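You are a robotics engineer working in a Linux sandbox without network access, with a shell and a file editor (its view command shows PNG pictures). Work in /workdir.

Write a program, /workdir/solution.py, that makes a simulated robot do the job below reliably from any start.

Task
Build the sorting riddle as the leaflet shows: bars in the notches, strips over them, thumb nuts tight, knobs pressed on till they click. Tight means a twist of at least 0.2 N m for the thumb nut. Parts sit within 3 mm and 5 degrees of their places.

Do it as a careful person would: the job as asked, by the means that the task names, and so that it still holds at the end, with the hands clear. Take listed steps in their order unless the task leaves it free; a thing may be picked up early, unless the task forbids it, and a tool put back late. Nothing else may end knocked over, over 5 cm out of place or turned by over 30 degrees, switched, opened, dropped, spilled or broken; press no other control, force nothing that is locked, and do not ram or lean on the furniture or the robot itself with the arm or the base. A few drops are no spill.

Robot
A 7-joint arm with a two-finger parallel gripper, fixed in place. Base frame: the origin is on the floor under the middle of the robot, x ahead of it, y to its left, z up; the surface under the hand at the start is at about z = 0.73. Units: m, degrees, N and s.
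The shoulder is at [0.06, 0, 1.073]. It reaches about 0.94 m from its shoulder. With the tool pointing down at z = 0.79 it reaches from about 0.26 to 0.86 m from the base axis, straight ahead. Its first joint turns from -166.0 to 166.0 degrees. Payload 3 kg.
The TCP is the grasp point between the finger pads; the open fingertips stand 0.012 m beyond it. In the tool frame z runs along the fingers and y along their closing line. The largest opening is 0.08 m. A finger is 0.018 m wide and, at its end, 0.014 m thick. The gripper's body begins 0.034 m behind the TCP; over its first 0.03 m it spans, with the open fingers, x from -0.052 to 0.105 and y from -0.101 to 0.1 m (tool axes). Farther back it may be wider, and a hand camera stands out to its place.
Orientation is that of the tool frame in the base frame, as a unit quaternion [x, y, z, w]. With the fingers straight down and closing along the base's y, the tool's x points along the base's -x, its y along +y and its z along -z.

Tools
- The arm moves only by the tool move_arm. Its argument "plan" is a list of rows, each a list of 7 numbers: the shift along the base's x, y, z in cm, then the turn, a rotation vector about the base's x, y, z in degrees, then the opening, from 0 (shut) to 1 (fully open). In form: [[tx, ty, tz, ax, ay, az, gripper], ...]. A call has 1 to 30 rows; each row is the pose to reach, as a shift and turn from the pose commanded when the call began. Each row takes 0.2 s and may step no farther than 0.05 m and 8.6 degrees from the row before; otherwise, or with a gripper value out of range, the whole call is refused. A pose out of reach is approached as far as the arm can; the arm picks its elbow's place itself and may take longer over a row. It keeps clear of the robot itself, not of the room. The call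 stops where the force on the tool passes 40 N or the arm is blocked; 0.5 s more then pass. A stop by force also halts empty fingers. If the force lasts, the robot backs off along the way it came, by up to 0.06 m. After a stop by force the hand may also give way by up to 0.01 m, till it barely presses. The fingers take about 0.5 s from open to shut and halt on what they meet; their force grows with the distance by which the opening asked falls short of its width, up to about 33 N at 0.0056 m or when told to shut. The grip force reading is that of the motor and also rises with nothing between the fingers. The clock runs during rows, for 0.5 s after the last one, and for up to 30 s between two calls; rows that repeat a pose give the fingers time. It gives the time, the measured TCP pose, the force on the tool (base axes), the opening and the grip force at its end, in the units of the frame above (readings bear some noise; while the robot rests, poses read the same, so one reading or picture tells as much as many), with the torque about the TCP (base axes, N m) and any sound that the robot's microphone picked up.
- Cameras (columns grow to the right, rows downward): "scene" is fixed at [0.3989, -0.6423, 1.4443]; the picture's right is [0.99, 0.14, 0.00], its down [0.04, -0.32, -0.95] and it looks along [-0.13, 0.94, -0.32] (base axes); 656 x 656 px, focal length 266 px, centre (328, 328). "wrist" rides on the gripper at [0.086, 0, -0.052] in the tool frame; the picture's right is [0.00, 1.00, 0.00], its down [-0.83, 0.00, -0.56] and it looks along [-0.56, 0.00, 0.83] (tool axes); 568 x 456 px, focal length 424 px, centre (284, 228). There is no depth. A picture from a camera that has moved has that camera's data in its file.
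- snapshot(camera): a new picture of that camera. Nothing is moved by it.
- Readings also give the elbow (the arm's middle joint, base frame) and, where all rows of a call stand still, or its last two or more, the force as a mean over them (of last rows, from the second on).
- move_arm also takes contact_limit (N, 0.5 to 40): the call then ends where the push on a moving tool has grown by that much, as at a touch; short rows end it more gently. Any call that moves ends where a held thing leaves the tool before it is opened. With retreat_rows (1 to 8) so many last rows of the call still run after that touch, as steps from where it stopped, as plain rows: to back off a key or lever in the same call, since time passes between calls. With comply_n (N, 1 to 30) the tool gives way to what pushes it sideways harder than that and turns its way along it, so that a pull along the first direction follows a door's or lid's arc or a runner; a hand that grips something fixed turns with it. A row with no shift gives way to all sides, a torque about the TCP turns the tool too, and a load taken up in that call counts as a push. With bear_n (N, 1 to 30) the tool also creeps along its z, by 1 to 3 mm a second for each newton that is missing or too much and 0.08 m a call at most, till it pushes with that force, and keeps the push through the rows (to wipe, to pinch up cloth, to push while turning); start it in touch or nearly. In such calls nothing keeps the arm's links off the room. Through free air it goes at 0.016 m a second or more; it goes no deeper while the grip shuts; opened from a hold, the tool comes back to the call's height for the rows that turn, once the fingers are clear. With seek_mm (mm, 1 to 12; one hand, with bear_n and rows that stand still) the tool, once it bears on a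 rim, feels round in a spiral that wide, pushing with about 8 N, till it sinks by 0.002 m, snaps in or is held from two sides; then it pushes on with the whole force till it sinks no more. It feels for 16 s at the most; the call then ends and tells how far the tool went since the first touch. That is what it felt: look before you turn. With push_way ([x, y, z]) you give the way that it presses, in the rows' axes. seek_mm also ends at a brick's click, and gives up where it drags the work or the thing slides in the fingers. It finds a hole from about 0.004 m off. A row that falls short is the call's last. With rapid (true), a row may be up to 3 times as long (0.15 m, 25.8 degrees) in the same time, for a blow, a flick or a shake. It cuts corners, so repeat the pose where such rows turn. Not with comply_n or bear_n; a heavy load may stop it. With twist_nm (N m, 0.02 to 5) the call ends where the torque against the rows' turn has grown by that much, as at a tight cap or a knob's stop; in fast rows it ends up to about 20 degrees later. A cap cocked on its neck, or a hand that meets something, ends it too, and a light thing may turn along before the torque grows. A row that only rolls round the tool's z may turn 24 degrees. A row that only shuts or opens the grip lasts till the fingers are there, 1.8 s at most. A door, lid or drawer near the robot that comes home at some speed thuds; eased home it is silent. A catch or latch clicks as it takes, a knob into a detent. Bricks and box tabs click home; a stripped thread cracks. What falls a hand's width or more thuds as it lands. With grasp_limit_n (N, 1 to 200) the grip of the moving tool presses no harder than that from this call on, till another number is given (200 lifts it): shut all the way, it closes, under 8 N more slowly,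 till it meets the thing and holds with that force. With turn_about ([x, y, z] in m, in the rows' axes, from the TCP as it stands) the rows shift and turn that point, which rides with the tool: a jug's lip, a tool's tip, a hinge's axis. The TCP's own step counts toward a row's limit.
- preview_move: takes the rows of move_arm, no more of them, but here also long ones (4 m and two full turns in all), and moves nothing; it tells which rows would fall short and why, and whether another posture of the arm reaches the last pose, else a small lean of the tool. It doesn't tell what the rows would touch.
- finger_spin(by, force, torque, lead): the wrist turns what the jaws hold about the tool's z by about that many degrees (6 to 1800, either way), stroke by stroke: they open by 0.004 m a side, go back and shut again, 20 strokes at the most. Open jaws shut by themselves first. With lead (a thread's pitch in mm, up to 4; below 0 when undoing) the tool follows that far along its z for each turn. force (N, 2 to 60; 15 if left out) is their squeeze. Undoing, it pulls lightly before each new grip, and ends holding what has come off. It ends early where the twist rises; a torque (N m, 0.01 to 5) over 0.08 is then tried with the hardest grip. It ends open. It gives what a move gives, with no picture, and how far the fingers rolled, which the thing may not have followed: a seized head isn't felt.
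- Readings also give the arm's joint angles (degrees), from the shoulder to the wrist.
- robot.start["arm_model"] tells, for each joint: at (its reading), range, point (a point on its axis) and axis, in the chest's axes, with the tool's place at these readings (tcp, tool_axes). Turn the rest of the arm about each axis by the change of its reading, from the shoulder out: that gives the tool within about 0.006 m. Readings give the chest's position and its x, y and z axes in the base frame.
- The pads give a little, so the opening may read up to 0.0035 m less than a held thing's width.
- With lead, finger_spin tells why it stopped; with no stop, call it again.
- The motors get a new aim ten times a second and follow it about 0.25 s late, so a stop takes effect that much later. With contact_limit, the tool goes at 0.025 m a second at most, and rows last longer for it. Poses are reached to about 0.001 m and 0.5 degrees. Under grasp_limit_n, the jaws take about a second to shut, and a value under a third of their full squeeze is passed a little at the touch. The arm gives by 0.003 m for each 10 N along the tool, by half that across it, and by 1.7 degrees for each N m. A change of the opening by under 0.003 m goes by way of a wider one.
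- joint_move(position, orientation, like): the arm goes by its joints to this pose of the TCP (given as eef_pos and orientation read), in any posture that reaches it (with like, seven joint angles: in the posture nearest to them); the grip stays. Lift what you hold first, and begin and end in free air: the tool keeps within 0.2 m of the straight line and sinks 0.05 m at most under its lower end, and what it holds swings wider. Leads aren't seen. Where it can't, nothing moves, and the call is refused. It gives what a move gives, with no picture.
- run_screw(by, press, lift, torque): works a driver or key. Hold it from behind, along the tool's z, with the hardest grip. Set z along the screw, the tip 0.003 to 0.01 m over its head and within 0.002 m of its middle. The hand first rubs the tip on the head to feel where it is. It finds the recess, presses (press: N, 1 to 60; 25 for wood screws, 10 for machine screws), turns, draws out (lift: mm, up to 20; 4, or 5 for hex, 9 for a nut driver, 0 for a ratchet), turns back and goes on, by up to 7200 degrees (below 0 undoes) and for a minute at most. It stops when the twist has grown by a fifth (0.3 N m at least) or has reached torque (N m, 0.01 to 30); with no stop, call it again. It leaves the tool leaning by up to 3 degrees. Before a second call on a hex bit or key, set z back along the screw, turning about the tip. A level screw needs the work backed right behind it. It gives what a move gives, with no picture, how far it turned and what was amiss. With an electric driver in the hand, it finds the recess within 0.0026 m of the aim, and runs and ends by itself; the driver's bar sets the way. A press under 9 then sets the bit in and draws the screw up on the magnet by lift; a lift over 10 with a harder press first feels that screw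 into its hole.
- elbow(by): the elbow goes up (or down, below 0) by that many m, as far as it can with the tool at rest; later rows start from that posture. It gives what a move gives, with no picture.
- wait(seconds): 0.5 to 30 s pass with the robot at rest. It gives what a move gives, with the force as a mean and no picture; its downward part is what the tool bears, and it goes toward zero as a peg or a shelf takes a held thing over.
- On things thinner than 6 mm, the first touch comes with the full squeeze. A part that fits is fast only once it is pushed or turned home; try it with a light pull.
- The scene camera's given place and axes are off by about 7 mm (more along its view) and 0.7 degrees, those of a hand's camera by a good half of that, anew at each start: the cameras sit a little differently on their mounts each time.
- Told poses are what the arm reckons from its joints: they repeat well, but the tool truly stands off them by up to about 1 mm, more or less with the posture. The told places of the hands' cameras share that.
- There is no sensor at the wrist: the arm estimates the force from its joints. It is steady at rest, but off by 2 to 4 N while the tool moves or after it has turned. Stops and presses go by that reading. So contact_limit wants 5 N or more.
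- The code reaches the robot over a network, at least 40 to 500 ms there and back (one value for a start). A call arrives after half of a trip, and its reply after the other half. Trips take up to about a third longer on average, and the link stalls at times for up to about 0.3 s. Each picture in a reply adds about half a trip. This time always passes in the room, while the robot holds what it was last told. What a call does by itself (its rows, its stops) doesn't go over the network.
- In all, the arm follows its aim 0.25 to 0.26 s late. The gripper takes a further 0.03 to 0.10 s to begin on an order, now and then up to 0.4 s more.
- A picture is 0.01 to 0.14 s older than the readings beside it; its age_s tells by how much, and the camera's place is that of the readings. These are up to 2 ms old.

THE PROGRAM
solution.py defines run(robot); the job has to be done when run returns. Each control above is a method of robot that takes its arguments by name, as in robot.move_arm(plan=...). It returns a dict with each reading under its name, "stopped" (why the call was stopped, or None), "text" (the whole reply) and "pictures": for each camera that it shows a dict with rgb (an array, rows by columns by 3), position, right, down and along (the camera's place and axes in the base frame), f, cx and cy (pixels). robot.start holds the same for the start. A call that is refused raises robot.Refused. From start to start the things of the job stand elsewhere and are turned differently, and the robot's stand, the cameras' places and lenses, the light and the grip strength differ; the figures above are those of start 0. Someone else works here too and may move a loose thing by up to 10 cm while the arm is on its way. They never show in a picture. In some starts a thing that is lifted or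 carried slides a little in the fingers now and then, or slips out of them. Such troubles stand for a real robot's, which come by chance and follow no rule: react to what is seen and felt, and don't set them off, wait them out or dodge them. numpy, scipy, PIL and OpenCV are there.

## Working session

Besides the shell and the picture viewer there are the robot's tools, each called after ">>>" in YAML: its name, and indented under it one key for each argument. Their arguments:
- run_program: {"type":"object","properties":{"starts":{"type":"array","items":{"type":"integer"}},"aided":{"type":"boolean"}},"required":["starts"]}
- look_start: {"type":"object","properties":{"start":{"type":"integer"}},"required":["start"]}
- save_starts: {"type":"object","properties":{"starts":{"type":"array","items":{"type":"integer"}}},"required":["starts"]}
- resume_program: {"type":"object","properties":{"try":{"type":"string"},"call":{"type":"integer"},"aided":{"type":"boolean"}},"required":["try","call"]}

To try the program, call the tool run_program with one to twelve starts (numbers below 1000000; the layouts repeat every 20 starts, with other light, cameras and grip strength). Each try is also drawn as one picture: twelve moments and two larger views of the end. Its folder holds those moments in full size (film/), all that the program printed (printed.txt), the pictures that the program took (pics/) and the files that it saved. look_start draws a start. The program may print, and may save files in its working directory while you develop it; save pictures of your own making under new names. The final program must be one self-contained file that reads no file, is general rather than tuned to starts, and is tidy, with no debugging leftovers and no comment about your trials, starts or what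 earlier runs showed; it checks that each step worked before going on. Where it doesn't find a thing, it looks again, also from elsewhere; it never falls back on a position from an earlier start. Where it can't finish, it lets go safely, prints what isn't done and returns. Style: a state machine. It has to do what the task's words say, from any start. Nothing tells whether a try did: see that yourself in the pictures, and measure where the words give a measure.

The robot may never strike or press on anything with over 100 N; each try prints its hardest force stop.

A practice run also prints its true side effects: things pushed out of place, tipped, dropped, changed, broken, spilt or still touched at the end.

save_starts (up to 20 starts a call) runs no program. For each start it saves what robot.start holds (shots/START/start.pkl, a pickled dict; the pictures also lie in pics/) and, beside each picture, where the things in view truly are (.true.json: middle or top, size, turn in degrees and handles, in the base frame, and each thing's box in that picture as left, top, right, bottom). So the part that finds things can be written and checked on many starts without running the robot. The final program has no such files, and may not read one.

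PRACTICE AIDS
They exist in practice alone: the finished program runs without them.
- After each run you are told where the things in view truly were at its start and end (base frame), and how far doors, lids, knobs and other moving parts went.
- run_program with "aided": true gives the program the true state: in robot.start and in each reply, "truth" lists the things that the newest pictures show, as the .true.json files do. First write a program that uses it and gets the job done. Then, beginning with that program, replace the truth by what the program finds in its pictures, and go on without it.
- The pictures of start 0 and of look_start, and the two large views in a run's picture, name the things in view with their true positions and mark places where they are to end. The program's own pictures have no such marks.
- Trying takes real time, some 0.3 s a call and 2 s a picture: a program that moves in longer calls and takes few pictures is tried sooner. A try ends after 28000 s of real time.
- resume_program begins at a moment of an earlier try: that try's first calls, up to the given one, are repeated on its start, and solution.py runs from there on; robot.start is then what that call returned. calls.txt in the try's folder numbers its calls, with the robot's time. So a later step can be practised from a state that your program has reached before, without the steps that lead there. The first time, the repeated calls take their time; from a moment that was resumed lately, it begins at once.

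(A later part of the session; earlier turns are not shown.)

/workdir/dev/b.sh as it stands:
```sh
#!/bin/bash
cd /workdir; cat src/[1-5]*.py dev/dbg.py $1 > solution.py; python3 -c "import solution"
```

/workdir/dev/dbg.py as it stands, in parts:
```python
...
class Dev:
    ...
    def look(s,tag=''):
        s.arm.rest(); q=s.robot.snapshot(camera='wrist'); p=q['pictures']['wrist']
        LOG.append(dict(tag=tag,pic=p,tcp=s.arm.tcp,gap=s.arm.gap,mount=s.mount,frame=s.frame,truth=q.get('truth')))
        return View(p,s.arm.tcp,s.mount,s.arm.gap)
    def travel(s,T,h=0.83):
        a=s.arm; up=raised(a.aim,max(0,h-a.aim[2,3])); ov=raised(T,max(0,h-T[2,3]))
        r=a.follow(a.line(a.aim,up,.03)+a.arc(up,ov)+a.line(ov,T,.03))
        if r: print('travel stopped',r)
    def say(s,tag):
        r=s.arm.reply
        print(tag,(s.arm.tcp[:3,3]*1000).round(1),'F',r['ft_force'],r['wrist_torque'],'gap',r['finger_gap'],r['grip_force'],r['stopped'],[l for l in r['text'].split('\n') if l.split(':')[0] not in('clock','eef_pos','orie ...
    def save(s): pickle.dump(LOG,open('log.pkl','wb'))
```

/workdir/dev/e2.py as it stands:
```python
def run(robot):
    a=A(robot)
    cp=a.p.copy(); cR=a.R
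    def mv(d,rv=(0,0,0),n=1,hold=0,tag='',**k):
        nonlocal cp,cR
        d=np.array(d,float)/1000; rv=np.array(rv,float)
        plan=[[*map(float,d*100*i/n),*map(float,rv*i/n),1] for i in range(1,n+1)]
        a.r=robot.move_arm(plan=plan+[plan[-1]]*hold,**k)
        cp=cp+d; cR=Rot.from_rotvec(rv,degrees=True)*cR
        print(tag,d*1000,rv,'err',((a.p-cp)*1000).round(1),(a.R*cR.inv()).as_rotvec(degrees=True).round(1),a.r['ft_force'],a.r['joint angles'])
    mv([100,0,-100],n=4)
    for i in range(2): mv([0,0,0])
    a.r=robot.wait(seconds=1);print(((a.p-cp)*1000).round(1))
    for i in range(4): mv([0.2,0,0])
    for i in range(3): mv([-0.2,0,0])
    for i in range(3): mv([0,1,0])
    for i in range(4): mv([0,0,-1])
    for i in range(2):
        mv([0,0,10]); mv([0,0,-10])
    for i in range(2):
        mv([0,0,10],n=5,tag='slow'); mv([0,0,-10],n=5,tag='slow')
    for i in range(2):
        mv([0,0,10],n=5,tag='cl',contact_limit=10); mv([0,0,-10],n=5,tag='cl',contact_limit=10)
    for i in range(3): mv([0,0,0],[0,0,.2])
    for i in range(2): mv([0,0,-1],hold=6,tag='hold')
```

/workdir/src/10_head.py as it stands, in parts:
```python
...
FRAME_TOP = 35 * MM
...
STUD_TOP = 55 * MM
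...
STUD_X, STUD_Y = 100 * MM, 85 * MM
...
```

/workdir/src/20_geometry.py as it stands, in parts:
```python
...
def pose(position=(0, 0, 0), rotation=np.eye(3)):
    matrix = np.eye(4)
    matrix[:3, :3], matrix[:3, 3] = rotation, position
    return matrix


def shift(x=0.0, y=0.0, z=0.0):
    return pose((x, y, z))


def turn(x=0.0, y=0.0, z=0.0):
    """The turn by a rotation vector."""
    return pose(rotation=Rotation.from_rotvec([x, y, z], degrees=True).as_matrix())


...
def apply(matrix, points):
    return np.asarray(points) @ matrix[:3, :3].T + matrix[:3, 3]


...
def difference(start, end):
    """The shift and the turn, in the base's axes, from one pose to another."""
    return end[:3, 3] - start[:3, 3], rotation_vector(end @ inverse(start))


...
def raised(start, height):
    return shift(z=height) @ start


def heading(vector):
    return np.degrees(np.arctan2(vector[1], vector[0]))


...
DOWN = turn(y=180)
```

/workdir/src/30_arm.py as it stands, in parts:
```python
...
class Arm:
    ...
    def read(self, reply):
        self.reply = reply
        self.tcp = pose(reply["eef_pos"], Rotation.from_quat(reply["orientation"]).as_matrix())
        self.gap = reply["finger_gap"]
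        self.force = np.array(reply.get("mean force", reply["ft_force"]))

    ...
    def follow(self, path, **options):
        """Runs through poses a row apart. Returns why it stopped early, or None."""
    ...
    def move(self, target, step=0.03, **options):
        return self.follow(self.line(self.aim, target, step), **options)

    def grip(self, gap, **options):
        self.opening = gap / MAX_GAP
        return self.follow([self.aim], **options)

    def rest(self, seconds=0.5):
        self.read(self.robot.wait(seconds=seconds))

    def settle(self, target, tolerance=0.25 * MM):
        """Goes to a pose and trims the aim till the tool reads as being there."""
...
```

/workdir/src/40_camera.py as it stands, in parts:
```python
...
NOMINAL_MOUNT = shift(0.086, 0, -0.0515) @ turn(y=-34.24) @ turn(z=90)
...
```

View /workdir/tmp/a.png

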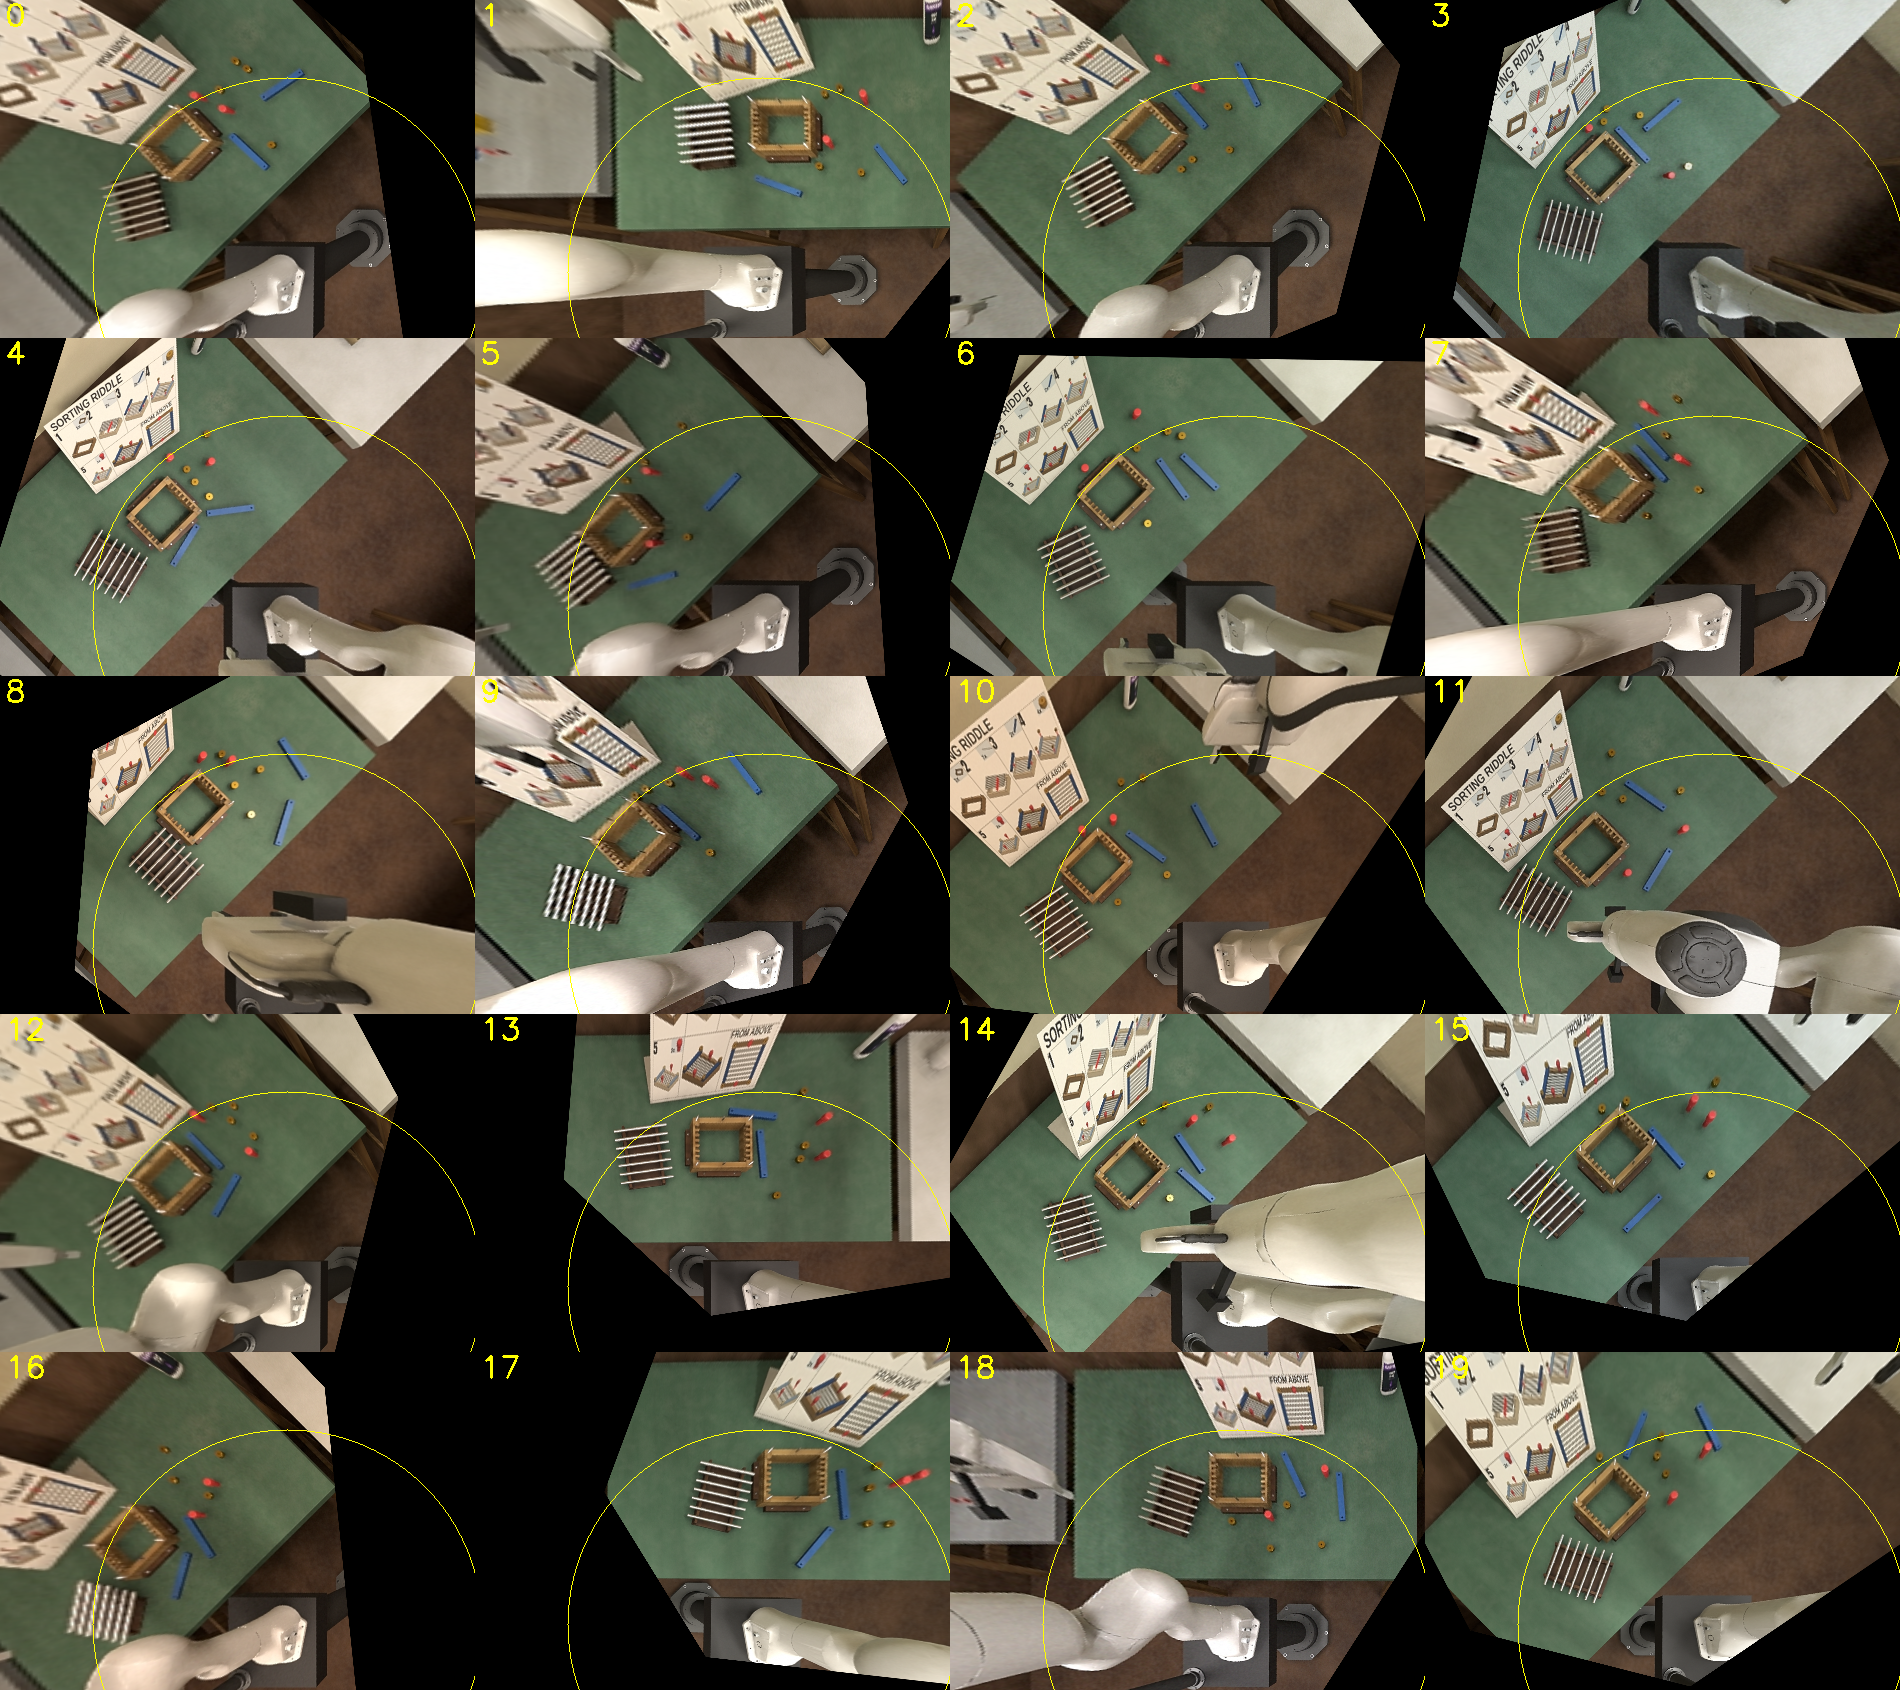

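View /workdir/start0/pics/000_scene.png

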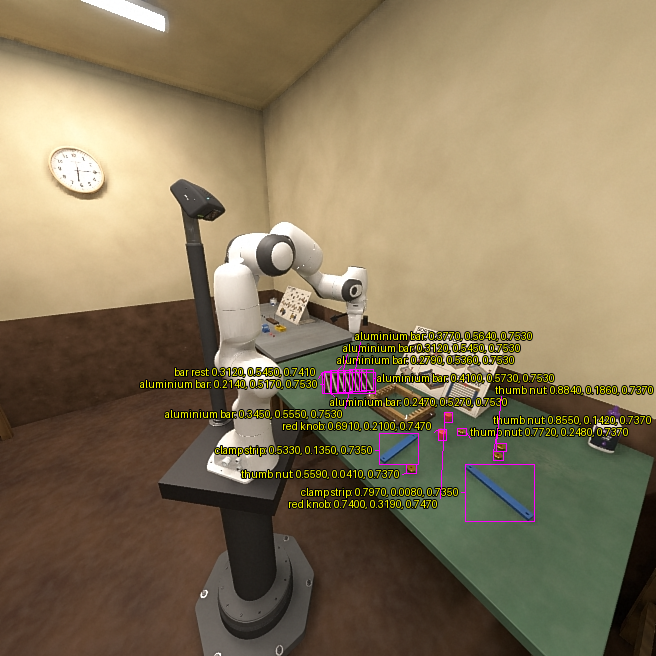

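```bash
cd /workdir; cat > dev/e7.py <<'EOF'
def run(robot):
    M=NOMINAL_MOUNT@shift(.0033,-.00095,.0012)@turn(-.07,.33,-.17)
    F=shift(.6185,-.1197,.7305)@turn(z=-90)
    d=Dev(robot,M,F); a=d.arm; t0=time.time()
    def near(name,x,y):
        T=[t for t in robot.snapshot(camera='wrist')['truth'] if t['name']==name]
        if not T: return None
        t=min(T,key=lambda t:np.hypot(t['centre'][0]-x,t['centre'][1]-y)); return t['centre'],t['yaw'],t['tilt']
    x,y,yaw,sx,sy,pyaw=.453,-.412,0,-1,-1,90
    G=shift(0,0,.015)@DOWN
    a.opening=.55; d.travel(shift(x,y,.73)@turn(z=yaw)@G@shift(z=-.08)); d.look('nut hover'); c=near('thumb nut',x,y); print(c)
    B=shift(c[0][0],c[0][1],.73)@turn(z=yaw); a.move(B@G@shift(z=-.04))
    a.move(B@G,contact_limit=8); a.grip(0); d.say('closed'); d.look('nut closed')
    if a.gap<.02: return
    S=pose(apply(F,[sx*STUD_X,sy*STUD_Y,STUD_TOP]))@turn(z=pyaw)@G
    d.travel(raised(S,.01),.84); d.look('nut over')
    a.settle(raised(S,.004)); a.move(raised(S,-.006),step=.001,contact_limit=5); d.say('down'); d.look('nut down'); print(near('thumb nut',*S[:2,3]))
    if a.tcp[2,3]>.798:
        a.read(robot.move_arm(plan=[[0]*7]*3,bear_n=6,seek_mm=3)); a.aim=a.tcp; d.say('seek')
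    def stroke(angle,drop,**k):
        n=int(abs(angle)/22.5+.99); s=a.aim
        return a.follow([raised(s,-drop*i/n)@turn(z=angle*i/n) for i in range(1,n+1)],**k)
    a.ROWS_PER_CALL=7
    for i in range(22):
        r=stroke(150,.00042,twist_nm=0.25); d.say('stroke %d'%i); print('   ',near('thumb nut',*S[:2,3]),a.reply['clock'],round(time.time()-t0))
        if r: break
        a.grip(.034); stroke(-150,0); a.grip(0)
    for i in range(6):
        stroke(4,0); d.say('more'); print('   ',near('thumb nut',*S[:2,3]))
    a.grip(.04); a.move(raised(a.aim,.04)); d.look('nut done')
    a.ROWS_PER_CALL=20
    # knob
    x,y,yaw=.567,-.289,90
    G=shift(0,0,.028)@DOWN
    a.opening=.6; d.travel(shift(x,y,.73)@turn(z=yaw)@G@shift(z=-.08),.86); d.look('knob hover'); c=near('red knob',x,y); print(c)
    B=shift(c[0][0],c[0][1],.73)@turn(z=yaw); a.move(B@G@shift(z=-.04)); d.look('knob near')
    a.move(B@G,contact_limit=8); a.grip(0); d.say('closed'); d.look('knob closed')
    if a.gap<.02: d.save(); return
    S=pose(apply(F,[0,-STUD_Y,FRAME_TOP]))@turn(z=90)@G
    d.travel(raised(S,.03),.86); d.look('knob over')
    a.settle(raised(S,.02)); a.move(raised(S,-.001),step=.001,contact_limit=5); d.say('down'); d.look('knob down'); print(near('red knob',*S[:2,3]))
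    for i in range(14):
        r=a.move(raised(a.aim,-.001)); d.say('press'); print('   ',near('red knob',*S[:2,3]))
        if r or a.force[2]>32: break
    a.grip(.045); a.move(raised(a.aim,.05)); d.look('knob done')
    d.save()
EOF
dev/b.sh dev/e7.py
```

```text
(no output)
```

>>> resume_program:
  try: "009_start1"
  call: 219
  aided: true

```text
start 1: the program ran to its end; ended at 266 s after 9 calls; force stops 0; side effects: none; picture: runs/012_start1/film.png
truly, at the start (base frame, m): aluminium bar middle [0.501, 0.175, 0.753], turned 0.0 degrees; aluminium bar middle [0.534, 0.178, 0.753], turned 0.0 degrees; aluminium bar middle [0.568, 0.182, 0.753], turned 0.0 degrees; aluminium bar middle [0.602, 0.185, 0.753], turned 0.0 degrees; aluminium bar middle [0.636, 0.189, 0.753], turned 0.0 degrees; aluminium bar middle [0.67, 0.192, 0.753], turned 0.0 degrees; aluminium bar middle [0.704, 0.196, 0.753], turned 0.0 degrees; clamp strip middle [0.405, -0.078, 0.735], turned 69.0 degrees; clamp strip middle [0.489, -0.528, 0.735], turned 38.0 degrees; thumb nut middle [0.768, -0.271, 0.737], turned 20.0 degrees; thumb nut middle [0.789, -0.331, 0.737], turned 106.0 degrees; thumb nut middle [0.479, -0.246, 0.737], turned 22.0 degrees; thumb nut middle [0.453, -0.412, 0.737], turned 3.0 degrees; red knob middle [0.742, -0.431, 0.747], turned -162.0 degrees; red knob middle [0.567, -0.289, 0.747], turned -118.0 degrees; riddle frame middle [0.618, -0.12, 0.757], turned -90.0 degrees
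truly, at the end (base frame, m): aluminium bar middle [0.559, -0.119, 0.761], turned 0.0 degrees; aluminium bar middle [0.579, -0.119, 0.761], turned 0.0 degrees; clamp strip middle [0.619, -0.02, 0.771], turned 180.0 degrees; thumb nut middle [0.789, -0.331, 0.737], turned 106.0 degrees; thumb nut middle [0.479, -0.246, 0.737], turned 22.0 degrees; thumb nut middle [0.427, -0.457, 0.737], turned -2.0 degrees; red knob middle [0.742, -0.431, 0.747], turned -162.0 degrees; riddle frame middle [0.619, -0.12, 0.757], turned -90.0 degrees
([0.453, -0.412, 0.737], 3.0, 0)
closed [ 453.  -412.3  745.3] F [-0.8, 0.5, 0.4] [0.1, -0.02, -0.05] gap 0.0 20.7 None []
```

```bash
cd /workdir; python3 - <<'EOF'
s=open('dev/e7.py').read()
old=s[s.index("    a.opening=.55; d.travel(shift(x,y"):s.index("    S=pose(apply(F,[sx")]
new='''    for i in range(3):
        a.opening=.55; d.travel(shift(x,y,.73)@turn(z=yaw)@G@shift(z=-.04)); d.look('nut hover'); c=near('thumb nut',x,y); print(c)
        if np.hypot(c[0][0]-x,c[0][1]-y)>.003: x,y=c[0][:2]; continue
        B=shift(x,y,.73)@turn(z=yaw)
        a.move(B@G,contact_limit=8); a.grip(0); d.say('closed'); d.look('nut closed')
        if a.gap>.02: break
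    else: return
'''
open('dev/e7.py','w').write(s.replace(old,new))
EOF
dev/b.sh dev/e7.py
```

```text
(no output)
```

>>> resume_program:
  try: "009_start1"
  call: 219
  aided: true

```text
start 1: the program ran to its end; ended at 422 s after 162 calls; force stops 0; side effects: none; picture: runs/013_start1/film.png
truly, at the start (base frame, m): aluminium bar middle [0.501, 0.175, 0.753], turned 0.0 degrees; aluminium bar middle [0.534, 0.178, 0.753], turned 0.0 degrees; aluminium bar middle [0.568, 0.182, 0.753], turned 0.0 degrees; aluminium bar middle [0.602, 0.185, 0.753], turned 0.0 degrees; aluminium bar middle [0.636, 0.189, 0.753], turned 0.0 degrees; aluminium bar middle [0.67, 0.192, 0.753], turned 0.0 degrees; aluminium bar middle [0.704, 0.196, 0.753], turned 0.0 degrees; clamp strip middle [0.405, -0.078, 0.735], turned 69.0 degrees; clamp strip middle [0.489, -0.528, 0.735], turned 38.0 degrees; thumb nut middle [0.768, -0.271, 0.737], turned 20.0 degrees; thumb nut middle [0.789, -0.331, 0.737], turned 106.0 degrees; thumb nut middle [0.479, -0.246, 0.737], turned 22.0 degrees; thumb nut middle [0.453, -0.412, 0.737], turned 3.0 degrees; red knob middle [0.742, -0.431, 0.747], turned -162.0 degrees; red knob middle [0.567, -0.289, 0.747], turned -118.0 degrees; riddle frame middle [0.618, -0.12, 0.757], turned -90.0 degrees
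truly, at the end (base frame, m): aluminium bar middle [0.559, -0.12, 0.761], turned 0.0 degrees; aluminium bar middle [0.578, -0.119, 0.761], turned 0.0 degrees; aluminium bar middle [0.598, -0.12, 0.761], turned 0.0 degrees; aluminium bar middle [0.618, -0.121, 0.761], turned 0.0 degrees; aluminium bar middle [0.638, -0.12, 0.761], turned 0.0 degrees; aluminium bar middle [0.658, -0.121, 0.761], turned 180.0 degrees; aluminium bar middle [0.678, -0.121, 0.761], turned 180.0 degrees; clamp strip middle [0.619, -0.021, 0.771], turned 179.0 degrees; clamp strip middle [0.618, -0.22, 0.771], turned 0.0 degrees; thumb nut middle [0.768, -0.271, 0.737], turned 20.0 degrees; thumb nut middle [0.789, -0.331, 0.737], turned 106.0 degrees; thumb nut middle [0.479, -0.246, 0.737], turned 22.0 degrees; thumb nut middle [0.534, -0.02, 0.784], turned -169.0 degrees; red knob middle [0.742, -0.431, 0.747], turned -162.0 degrees; red knob middle [0.534, -0.12, 0.783], turned -118.0 degrees; riddle frame middle [0.619, -0.12, 0.757], turned -90.0 degrees
e [533.2 -19.7 791.4] F [-2.9, 1.2, 3.0] [0.04, -0.35, -0.01] gap 0.027 25.7 None []
    ([0.534, -0.02, 0.784], -165.0, 0)
more [533.2 -19.7 791.4] F [-2.7, -0.2, 3.2] [0.14, -0.43, -0.06] gap 0.027 26.5 None []
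    ([0.534, -0.02, 0.784], -169.0, 0)
([0.567, -0.289, 0.747], -118.0, 0)
closed [ 567.1 -289.   757.7] F [-0.9, -0.5, 0.7] [0.07, -0.15, -0.04] gap 0.0262 25.5 None []
down [ 533.1 -120.1  795. ] F [-0.9, -0.5, 0.1] [0.03, 0.12, 0.14] gap 0.0262 25.6 stopped in row 20: the force on the tool changed by as much as was asked; the commanded pose now lies on the row's line, as far along as the tool got []
([0.533, -0.12, 0.784], -117.0, 0)
press [ 533.1 -120.1  794.9] F [-0.7, 0.3, 2.0] [0.0, 0.13, 0.11] gap 0.0262 26.0 None []
    ([0.533, -0.12, 0.784], -117.0, 0)
press [ 532.6 -120.1  793.7] F [-2.0, 0.9, 2.1] [-0.03, 0.01, 0.14] gap 0.0262 25.6 None ['heard: snap']
    ([0.533, -0.12, 0.783], -117.0, 0)
press [ 532.7 -120.1  793.7] F [-6.0, 0.6, 6.1] [0.01, -0.04, 0.14] gap 0.0262 25.9 None []
    ([0.533, -0.12, 0.783], -117.0, 0)
press [ 532.7 -120.1  793.7] F [-6.9, 0.9, 8.5] [-0.03, 0.06, 0.13] gap 0.0262 26.0 None []
    ([0.533, -0.12, 0.783], -117.0, 0)
press [ 532.8 -120.1  793.7] F [-7.8, 1.3, 11.3] [-0.04, 0.09, 0.11] gap 0.0262 25.8 None []
    ([0.533, -0.12, 0.783], -117.0, 0)
press [ 532.8 -120.1  793.7] F [-8.3, 0.9, 13.1] [-0.01, 0.12, 0.14] gap 0.0262 26.2 None []
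    ([0.533, -0.12, 0.783], -117.0, 0)
press [ 532.8 -120.1  793.6] F [-7.1, -0.1, 14.9] [0.02, 0.12, 0.18] gap 0.0262 26.3 None []
    ([0.533, -0.12, 0.783], -117.0, 0)
press [ 532.8 -120.1  793.6] F [-9.5, 1.8, 18.2] [0.07, 0.18, 0.21] gap 0.0262 26.4 None []
    ([0.533, -0.12, 0.783], -117.0, 0)
press [ 532.8 -120.1  793.6] F [-8.3, 0.1, 20.1] [0.1, 0.2, 0.23] gap 0.0262 25.9 None []
    ([0.533, -0.12, 0.783], -117.0, 0)
press [ 532.9 -120.1  793.6] F [-8.6, 0.5, 22.1] [0.04, 0.23, 0.29] gap 0.0262 26.0 None []
    ([0.533, -0.12, 0.783], -117.0, 0)
press [ 532.9 -120.1  793.6] F [-8.4, 2.0, 25.2] [0.13, 0.2, 0.22] gap 0.0262 25.4 None []
    ([0.533, -0.12, 0.783], -118.0, 0)
press [ 533.  -120.1  793.6] F [-10.6, 0.8, 26.6] [0.1, 0.22, 0.31] gap 0.0262 26.0 None []
    ([0.533, -0.12, 0.783], -118.0, 0)
press [ 533.  -120.2  793.6] F [-10.3, 2.7, 30.1] [0.15, 0.2, 0.39] gap 0.0262 25.9 None []
    ([0.533, -0.12, 0.783], -118.0, 0)
press [ 533.  -120.2  793.6] F [-12.8, 2.0, 33.6] [0.13, 0.18, 0.41] gap 0.0262 26.2 None []
    ([0.533, -0.12, 0.783], -118.0, 0)
```

```bash
cd /workdir; cut -c1-230 runs/013_start1/printed.txt | head -70; ls runs/013_start1/pics | head -80
```

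```text
([0.427, -0.457, 0.737], -2.0, 0)
([0.427, -0.457, 0.737], -2.0, 0)
closed [ 427.2 -457.6  745.1] F [2.2, 0.4, 0.8] [0.07, 0.04, 0.19] gap 0.0255 26.4 None []
down [533.4 -19.7 797. ] F [0.1, 0.1, 0.8] [-0.07, -0.04, 0.02] gap 0.0255 25.8 stopped in row 10: the force on the tool changed by as much as was asked; the commanded pose now lies on the row's line, as far along as the tool got 
([0.534, -0.02, 0.789], 89.0, 0)
stroke 0 [533.9 -19.9 796.7] F [-3.8, -0.6, 3.4] [0.47, -0.73, -0.07] gap 0.0255 25.9 None []
    ([0.534, -0.02, 0.789], -61.0, 0) 284.4 43
stroke 1 [533.1 -20.  796.1] F [-5.4, 0.7, 4.8] [0.33, -0.68, -0.05] gap 0.027 26.0 None []
    ([0.534, -0.02, 0.789], 150.0, 0) 291.2 59
stroke 2 [533.9 -20.1 795.8] F [-3.8, 0.4, 5.4] [0.25, -0.55, 0.14] gap 0.027 26.2 None []
    ([0.534, -0.019, 0.788], -1.0, 0) 297.9 76
stroke 3 [533.2 -19.8 795.2] F [-3.1, 0.6, 4.2] [0.38, -0.57, 0.13] gap 0.0255 25.5 None []
    ([0.534, -0.02, 0.788], -151.0, 0) 304.9 96
stroke 4 [533.8 -20.2 794.7] F [-5.3, -1.0, 5.1] [0.28, -0.46, -0.02] gap 0.027 26.1 None []
    ([0.534, -0.02, 0.787], 60.0, 0) 311.3 113
stroke 5 [533.8 -20.1 794.8] F [-3.6, -0.8, 4.4] [0.22, -0.66, 0.04] gap 0.027 25.6 None []
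    ([0.534, -0.02, 0.787], -91.0, 0) 317.4 129
stroke 6 [533.5 -20.  794.2] F [-3.8, 0.7, 4.6] [0.5, -0.61, -0.14] gap 0.0255 26.2 None []
    ([0.534, -0.021, 0.787], 119.0, 0) 323.7 146
stroke 7 [533.9 -20.1 793.8] F [-5.2, -0.2, 5.1] [0.14, -0.77, -0.11] gap 0.027 25.4 None []
    ([0.534, -0.02, 0.786], -30.0, 0) 329.9 161
stroke 8 [533.7 -19.4 793.4] F [-4.6, 0.5, 5.8] [0.36, -0.61, -0.03] gap 0.027 25.7 None []
    ([0.534, -0.019, 0.786], 179.0, 0) 336.2 177
stroke 9 [533.6 -19.5 793.1] F [-6.6, 3.0, 5.0] [0.16, -0.68, -0.08] gap 0.0255 26.2 None []
    ([0.534, -0.02, 0.785], 29.0, 0) 342.6 191
stroke 10 [533.9 -20.4 792.6] F [-6.0, -0.4, 3.7] [0.29, -0.94, -0.06] gap 0.027 25.7 None []
    ([0.534, -0.02, 0.785], -120.0, 0) 349.2 205
stroke 11 [533.5 -20.5 792.3] F [-5.2, -0.1, 6.0] [0.31, -0.7, 0.13] gap 0.027 25.3 None []
    ([0.534, -0.02, 0.784], 89.0, 0) 355.9 218
stroke 12 [533.3 -20.3 791.9] F [-4.8, -1.7, 6.1] [0.35, -0.77, -0.04] gap 0.0255 26.2 None []
    ([0.533, -0.02, 0.784], -60.0, 0) 362.4 231
stroke 13 [533.1 -19.8 791.4] F [-3.5, 1.7, 2.5] [0.13, -0.53, 0.18] gap 0.027 26.3 stopped in row 6: the torque grew by the amount asked; the commanded pose is now the measured one []
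    ([0.534, -0.02, 0.784], -145.0, 0) 368.7 246
more [533.1 -19.8 791.4] F [-2.1, 0.6, 2.7] [0.23, -0.29, 0.14] gap 0.027 26.2 None []
    ([0.534, -0.02, 0.784], -149.0, 0)
more [533.1 -19.8 791.4] F [-1.8, -1.1, 1.4] [0.17, -0.27, 0.03] gap 0.027 25.8 None []
    ([0.534, -0.02, 0.784], -153.0, 0)
more [533.1 -19.8 791.4] F [-2.3, 1.1, 2.6] [0.21, -0.29, 0.0] gap 0.027 26.2 None []
    ([0.534, -0.02, 0.784], -157.0, 0)
more [533.1 -19.7 791.4] F [-2.7, -0.6, 2.9] [0.04, -0.3, 0.27] gap 0.027 25.9 None []
    ([0.534, -0.02, 0.784], -161.0, 0)
more [533.2 -19.7 791.4] F [-2.9, 1.2, 3.0] [0.04, -0.35, -0.01] gap 0.027 25.7 None []
    ([0.534, -0.02, 0.784], -165.0, 0)
more [533.2 -19.7 791.4] F [-2.7, -0.2, 3.2] [0.14, -0.43, -0.06] gap 0.027 26.5 None []
    ([0.534, -0.02, 0.784], -169.0, 0)
([0.567, -0.289, 0.747], -118.0, 0)
closed [ 567.1 -289.   757.7] F [-0.9, -0.5, 0.7] [0.07, -0.15, -0.04] gap 0.0262 25.5 None []
down [ 533.1 -120.1  795. ] F [-0.9, -0.5, 0.1] [0.03, 0.12, 0.14] gap 0.0262 25.6 stopped in row 20: the force on the tool changed by as much as was asked; the commanded pose now lies on the row's line, as far along as the tool g
([0.533, -0.12, 0.784], -117.0, 0)
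press [ 533.1 -120.1  794.9] F [-0.7, 0.3, 2.0] [0.0, 0.13, 0.11] gap 0.0262 26.0 None []
    ([0.533, -0.12, 0.784], -117.0, 0)
press [ 532.6 -120.1  793.7] F [-2.0, 0.9, 2.1] [-0.03, 0.01, 0.14] gap 0.0262 25.6 None ['heard: snap']
    ([0.533, -0.12, 0.783], -117.0, 0)
press [ 532.7 -120.1  793.7] F [-6.0, 0.6, 6.1] [0.01, -0.04, 0.14] gap 0.0262 25.9 None []
    ([0.533, -0.12, 0.783], -117.0, 0)
press [ 532.7 -120.1  793.7] F [-6.9, 0.9, 8.5] [-0.03, 0.06, 0.13] gap 0.0262 26.0 None []
    ([0.533, -0.12, 0.783], -117.0, 0)
press [ 532.8 -120.1  793.7] F [-7.8, 1.3, 11.3] [-0.04, 0.09, 0.11] gap 0.0262 25.8 None []
    ([0.533, -0.12, 0.783], -117.0, 0)
press [ 532.8 -120.1  793.7] F [-8.3, 0.9, 13.1] [-0.01, 0.12, 0.14] gap 0.0262 26.2 None []
    ([0.533, -0.12, 0.783], -117.0, 0)
press [ 532.8 -120.1  793.6] F [-7.1, -0.1, 14.9] [0.02, 0.12, 0.18] gap 0.0262 26.3 None []
    ([0.533, -0.12, 0.783], -117.0, 0)
press [ 532.8 -120.1  793.6] F [-9.5, 1.8, 18.2] [0.07, 0.18, 0.21] gap 0.0262 26.4 None []
    ([0.533, -0.12, 0.783], -117.0, 0)
press [ 532.8 -120.1  793.6] F [-8.3, 0.1, 20.1] [0.1, 0.2, 0.23] gap 0.0262 25.9 None []
    ([0.533, -0.12, 0.783], -117.0, 0)
press [ 532.9 -120.1  793.6] F [-8.6, 0.5, 22.1] [0.04, 0.23, 0.29] gap 0.0262 26.0 None []
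    ([0.533, -0.12, 0.783], -117.0, 0)
press [ 532.9 -120.1  793.6] F [-8.4, 2.0, 25.2] [0.13, 0.2, 0.22] gap 0.0262 25.4 None []
257_wrist.json
257_wrist.png
258_wrist.json
258_wrist.png
261_wrist.json
261_wrist.png
262_wrist.json
262_wrist.png
266_wrist.json
266_wrist.png
270_wrist.json
270_wrist.png
278_wrist.json
278_wrist.png
279_wrist.json
279_wrist.png
281_wrist.json
281_wrist.png
287_wrist.json
287_wrist.png
292_wrist.json
292_wrist.png
298_wrist.json
298_wrist.png
303_wrist.json
303_wrist.png
308_wrist.json
308_wrist.png
314_wrist.json
314_wrist.png
319_wrist.json
319_wrist.png
324_wrist.json
324_wrist.png
330_wrist.json
330_wrist.png
335_wrist.json
335_wrist.png
340_wrist.json
340_wrist.png
346_wrist.json
346_wrist.png
351_wrist.json
351_wrist.png
353_wrist.json
353_wrist.png
355_wrist.json
355_wrist.png
357_wrist.json
357_wrist.png
359_wrist.json
359_wrist.png
361_wrist.json
361_wrist.png
363_wrist.json
363_wrist.png
367_wrist.json
367_wrist.png
371_wrist.json
371_wrist.png
372_wrist.json
372_wrist.png
375_wrist.json
375_wrist.png
379_wrist.json
379_wrist.png
382_wrist.json
382_wrist.png
391_wrist.json
391_wrist.png
392_wrist.json
392_wrist.png
394_wrist.json
394_wrist.png
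396_wrist.json
396_wrist.png
398_wrist.json
398_wrist.png
400_wrist.json
400_wrist.png
```

```bash
cd /workdir; sed -n 345,368p runs/013_start1/calls.txt | cut -c1-160
cat > dev/e8.py <<'EOF'
def run(robot):
    d=Dev(robot); a=d.arm; t0=time.time(); a.opening=0
    def near(name,x,y):
        T=[t for t in robot.snapshot(camera='wrist')['truth'] if t['name']==name]
        if not T: return None
        t=min(T,key=lambda t:np.hypot(t['centre'][0]-x,t['centre'][1]-y)); return t['centre'][2],t['yaw']
    def stroke(angle,drop,**k):
        n=int(abs(angle)/22.5+.99); s=a.aim
        return a.follow([raised(s,-drop*i/n)@turn(z=angle*i/n) for i in range(1,n+1)],**k)
    def rep(tag):
        t=[a.reply['wrist_torque'][2]]; snd=[l for l in a.reply['text'].split('\n') if 'heard' in l]
        for i in range(2): a.rest(.5); t.append(a.reply['wrist_torque'][2])
        print(tag,'z',a.tcp[2,3],'tz',t,'lag %.2f'%difference(a.tcp,a.aim)[1][2],'gap',a.gap,'yaw %.1f'%heading(a.tcp[:3,0]),near('thumb nut',.534,-.02),a.force,snd)
    rep('start')
    a.grip(.034); stroke(-110,0); a.grip(0); rep('regrip')
    for i in range(26):
        stroke(6,.000016); rep('step %d'%i)
    d.save()
EOF
dev/b.sh dev/e8.py
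```

```text
345 397.9 s move_arm
346 402.9 s move_arm
347 404.0 s wait
348 404.1 s snapshot
349 404.2 s snapshot
350 405.1 s move_arm
351 405.2 s snapshot
352 406.1 s move_arm
353 406.1 s snapshot
354 407.0 s move_arm
355 407.1 s snapshot
356 407.9 s move_arm
357 408.0 s snapshot
358 408.9 s move_arm
359 409.0 s snapshot
360 409.8 s move_arm
361 409.9 s snapshot
362 410.8 s move_arm
363 410.9 s snapshot
364 411.7 s move_arm
365 411.8 s snapshot
366 412.6 s move_arm
367 412.7 s snapshot
368 413.6 s move_arm
```

```bash
cd /workdir; sed -n 308,342p runs/013_start1/calls.txt | cut -c1-160 | paste - - -
```

```text
308 366.6 s move_arm	309 368.7 s move_arm	310 368.8 s snapshot
311 369.6 s move_arm	312 369.7 s snapshot	313 370.6 s move_arm
314 370.6 s snapshot	315 371.5 s move_arm	316 371.6 s snapshot
317 372.4 s move_arm	318 372.5 s snapshot	319 373.4 s move_arm
320 373.4 s snapshot	321 374.3 s move_arm	322 374.4 s snapshot
323 375.4 s move_arm	324 376.5 s move_arm	325 377.6 s wait
326 377.6 s snapshot	327 381.5 s move_arm	328 382.6 s wait
329 382.7 s snapshot	330 382.9 s snapshot	331 383.9 s move_arm
332 385.0 s wait	333 385.1 s snapshot	334 387.3 s move_arm
335 388.4 s move_arm	336 389.4 s wait	337 389.5 s snapshot
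338 392.7 s move_arm	339 393.8 s wait	340 393.9 s snapshot
341 394.7 s move_arm	342 395.5 s move_arm	
```

>>> resume_program:
  try: "013_start1"
  call: 322
  aided: true

```text
start 1: the program ran to its end; ended at 465 s after 113 calls; force stops 0; side effects: riddle nut4 is still touched; picture: runs/014_start1/film.png
truly, at the start (base frame, m): aluminium bar middle [0.501, 0.175, 0.753], turned 0.0 degrees; aluminium bar middle [0.534, 0.178, 0.753], turned 0.0 degrees; aluminium bar middle [0.568, 0.182, 0.753], turned 0.0 degrees; aluminium bar middle [0.602, 0.185, 0.753], turned 0.0 degrees; aluminium bar middle [0.636, 0.189, 0.753], turned 0.0 degrees; aluminium bar middle [0.67, 0.192, 0.753], turned 0.0 degrees; aluminium bar middle [0.704, 0.196, 0.753], turned 0.0 degrees; clamp strip middle [0.405, -0.078, 0.735], turned 69.0 degrees; clamp strip middle [0.489, -0.528, 0.735], turned 38.0 degrees; thumb nut middle [0.768, -0.271, 0.737], turned 20.0 degrees; thumb nut middle [0.789, -0.331, 0.737], turned 106.0 degrees; thumb nut middle [0.479, -0.246, 0.737], turned 22.0 degrees; thumb nut middle [0.453, -0.412, 0.737], turned 3.0 degrees; red knob middle [0.742, -0.431, 0.747], turned -162.0 degrees; red knob middle [0.567, -0.289, 0.747], turned -118.0 degrees; riddle frame middle [0.618, -0.12, 0.757], turned -90.0 degrees
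truly, at the end (base frame, m): aluminium bar middle [0.558, -0.119, 0.761], turned 0.0 degrees; aluminium bar middle [0.578, -0.119, 0.761], turned 0.0 degrees; aluminium bar middle [0.597, -0.12, 0.761], turned 0.0 degrees; aluminium bar middle [0.618, -0.121, 0.761], turned 0.0 degrees; aluminium bar middle [0.638, -0.12, 0.761], turned 0.0 degrees; aluminium bar middle [0.658, -0.121, 0.761], turned 180.0 degrees; aluminium bar middle [0.678, -0.121, 0.761], turned 180.0 degrees; clamp strip middle [0.618, -0.021, 0.771], turned 179.0 degrees; clamp strip middle [0.617, -0.22, 0.771], turned 0.0 degrees; thumb nut middle [0.768, -0.271, 0.737], turned 20.0 degrees; thumb nut middle [0.789, -0.331, 0.737], turned 106.0 degrees; thumb nut middle [0.479, -0.246, 0.737], turned 22.0 degrees; thumb nut middle [0.533, -0.02, 0.783], turned 63.0 degrees; red knob middle [0.742, -0.431, 0.747], turned -162.0 degrees; red knob middle [0.567, -0.289, 0.747], turned -118.0 degrees; riddle frame middle [0.618, -0.12, 0.757], turned -90.0 degrees
784, 173.0) [-0.2   0.2   0.42] []
step 3 z 0.7914 tz [0.09, 0.09, 0.06] lag 0.19 gap 0.0266 yaw -113.4 (0.784, 166.0) [-1.28 -0.85  0.21] []
step 4 z 0.7914 tz [0.05, 0.06, 0.08] lag -0.15 gap 0.0266 yaw -119.1 (0.784, 160.0) [0.24 0.62 0.08] []
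step 5 z 0.7914 tz [0.11, 0.16, 0.16] lag 0.11 gap 0.0266 yaw -125.3 (0.784, 154.0) [-0.91 -0.43  0.4 ] []
step 6 z 0.7914 tz [0.15, 0.19, 0.15] lag -0.00 gap 0.0266 yaw -131.2 (0.784, 148.0) [-0.82 -0.11 -0.28] []
step 7 z 0.7914 tz [-0.23, -0.18, -0.16] lag -0.15 gap 0.0266 yaw -137.1 (0.784, 142.0) [-1.12  0.57  0.44] []
step 8 z 0.7913 tz [0.01, 0.07, 0.11] lag 0.05 gap 0.0266 yaw -143.3 (0.784, 136.0) [-0.61 -0.05  0.3 ] []
step 9 z 0.7913 tz [0.03, 0.06, 0.07] lag -0.08 gap 0.0266 yaw -149.1 (0.784, 130.0) [-0.87  0.25  1.89] []
step 10 z 0.7913 tz [0.13, 0.16, 0.26] lag -0.05 gap 0.0266 yaw -155.2 (0.784, 124.0) [-1.15  0.13  1.14] []
step 11 z 0.7913 tz [0.07, 0.09, 0.13] lag 0.13 gap 0.0266 yaw -161.4 (0.784, 117.0) [-0.54  0.19  1.81] []
step 12 z 0.7913 tz [0.04, 0.06, 0.06] lag 0.03 gap 0.0266 yaw -167.3 (0.784, 111.0) [-1.96 -0.81  2.  ] []
step 13 z 0.7913 tz [-0.02, 0.0, -0.06] lag 0.24 gap 0.0262 yaw -173.5 (0.783, 105.0) [-1.57  0.24  1.25] []
step 14 z 0.7913 tz [0.05, 0.08, 0.09] lag -0.03 gap 0.0262 yaw -179.2 (0.783, 99.0) [-1.41  0.49  2.88] []
step 15 z 0.7913 tz [0.14, 0.19, 0.17] lag -0.07 gap 0.0262 yaw 174.8 (0.783, 93.0) [-1.81 -0.24  2.17] []
step 16 z 0.7913 tz [0.12, 0.13, 0.1] lag 0.02 gap 0.0262 yaw 168.7 (0.783, 87.0) [-0.92 -0.18  3.09] []
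step 17 z 0.7913 tz [0.24, 0.17, 0.19] lag 0.02 gap 0.0262 yaw 162.8 (0.783, 80.0) [-3.19  1.12  2.78] []
step 18 z 0.7913 tz [0.42, 0.3, 0.19] lag -0.16 gap 0.0262 yaw 156.9 (0.783, 75.0) [-3.39 -0.22  4.1 ] []
step 19 z 0.7913 tz [0.29, 0.07, 0.17] lag -0.15 gap 0.0262 yaw 150.9 (0.783, 69.0) [-3.07 -0.6   3.64] []
step 20 z 0.7913 tz [0.37, 0.26, 0.22] lag -0.31 gap 0.0266 yaw 145.1 (0.783, 64.0) [-3.07  0.86  3.39] []
step 21 z 0.7914 tz [0.39, 0.19, 0.36] lag -0.01 gap 0.027 yaw 138.8 (0.783, 63.0) [-4.76  2.87  5.4 ] []
step 22 z 0.7914 tz [0.13, 0.03, -0.07] lag 0.06 gap 0.0274 yaw 132.7 (0.783, 63.0) [-5.    2.71  5.76] []
step 23 z 0.7915 tz [0.34, 0.19, 0.09] lag 0.01 gap 0.0274 yaw 126.8 (0.783, 63.0) [-4.08 -0.24  4.52] []
step 24 z 0.7915 tz [0.04, -0.14, 0.0] lag 0.11 gap 0.027 yaw 120.7 (0.783, 63.0) [-4.42  0.    4.44] []
step 25 z 0.7915 tz [0.06, -0.01, 0.02] lag -0.13 gap 0.0262 yaw 114.9 (0.783, 63.0) [-3.6   1.19  5.08] []
```

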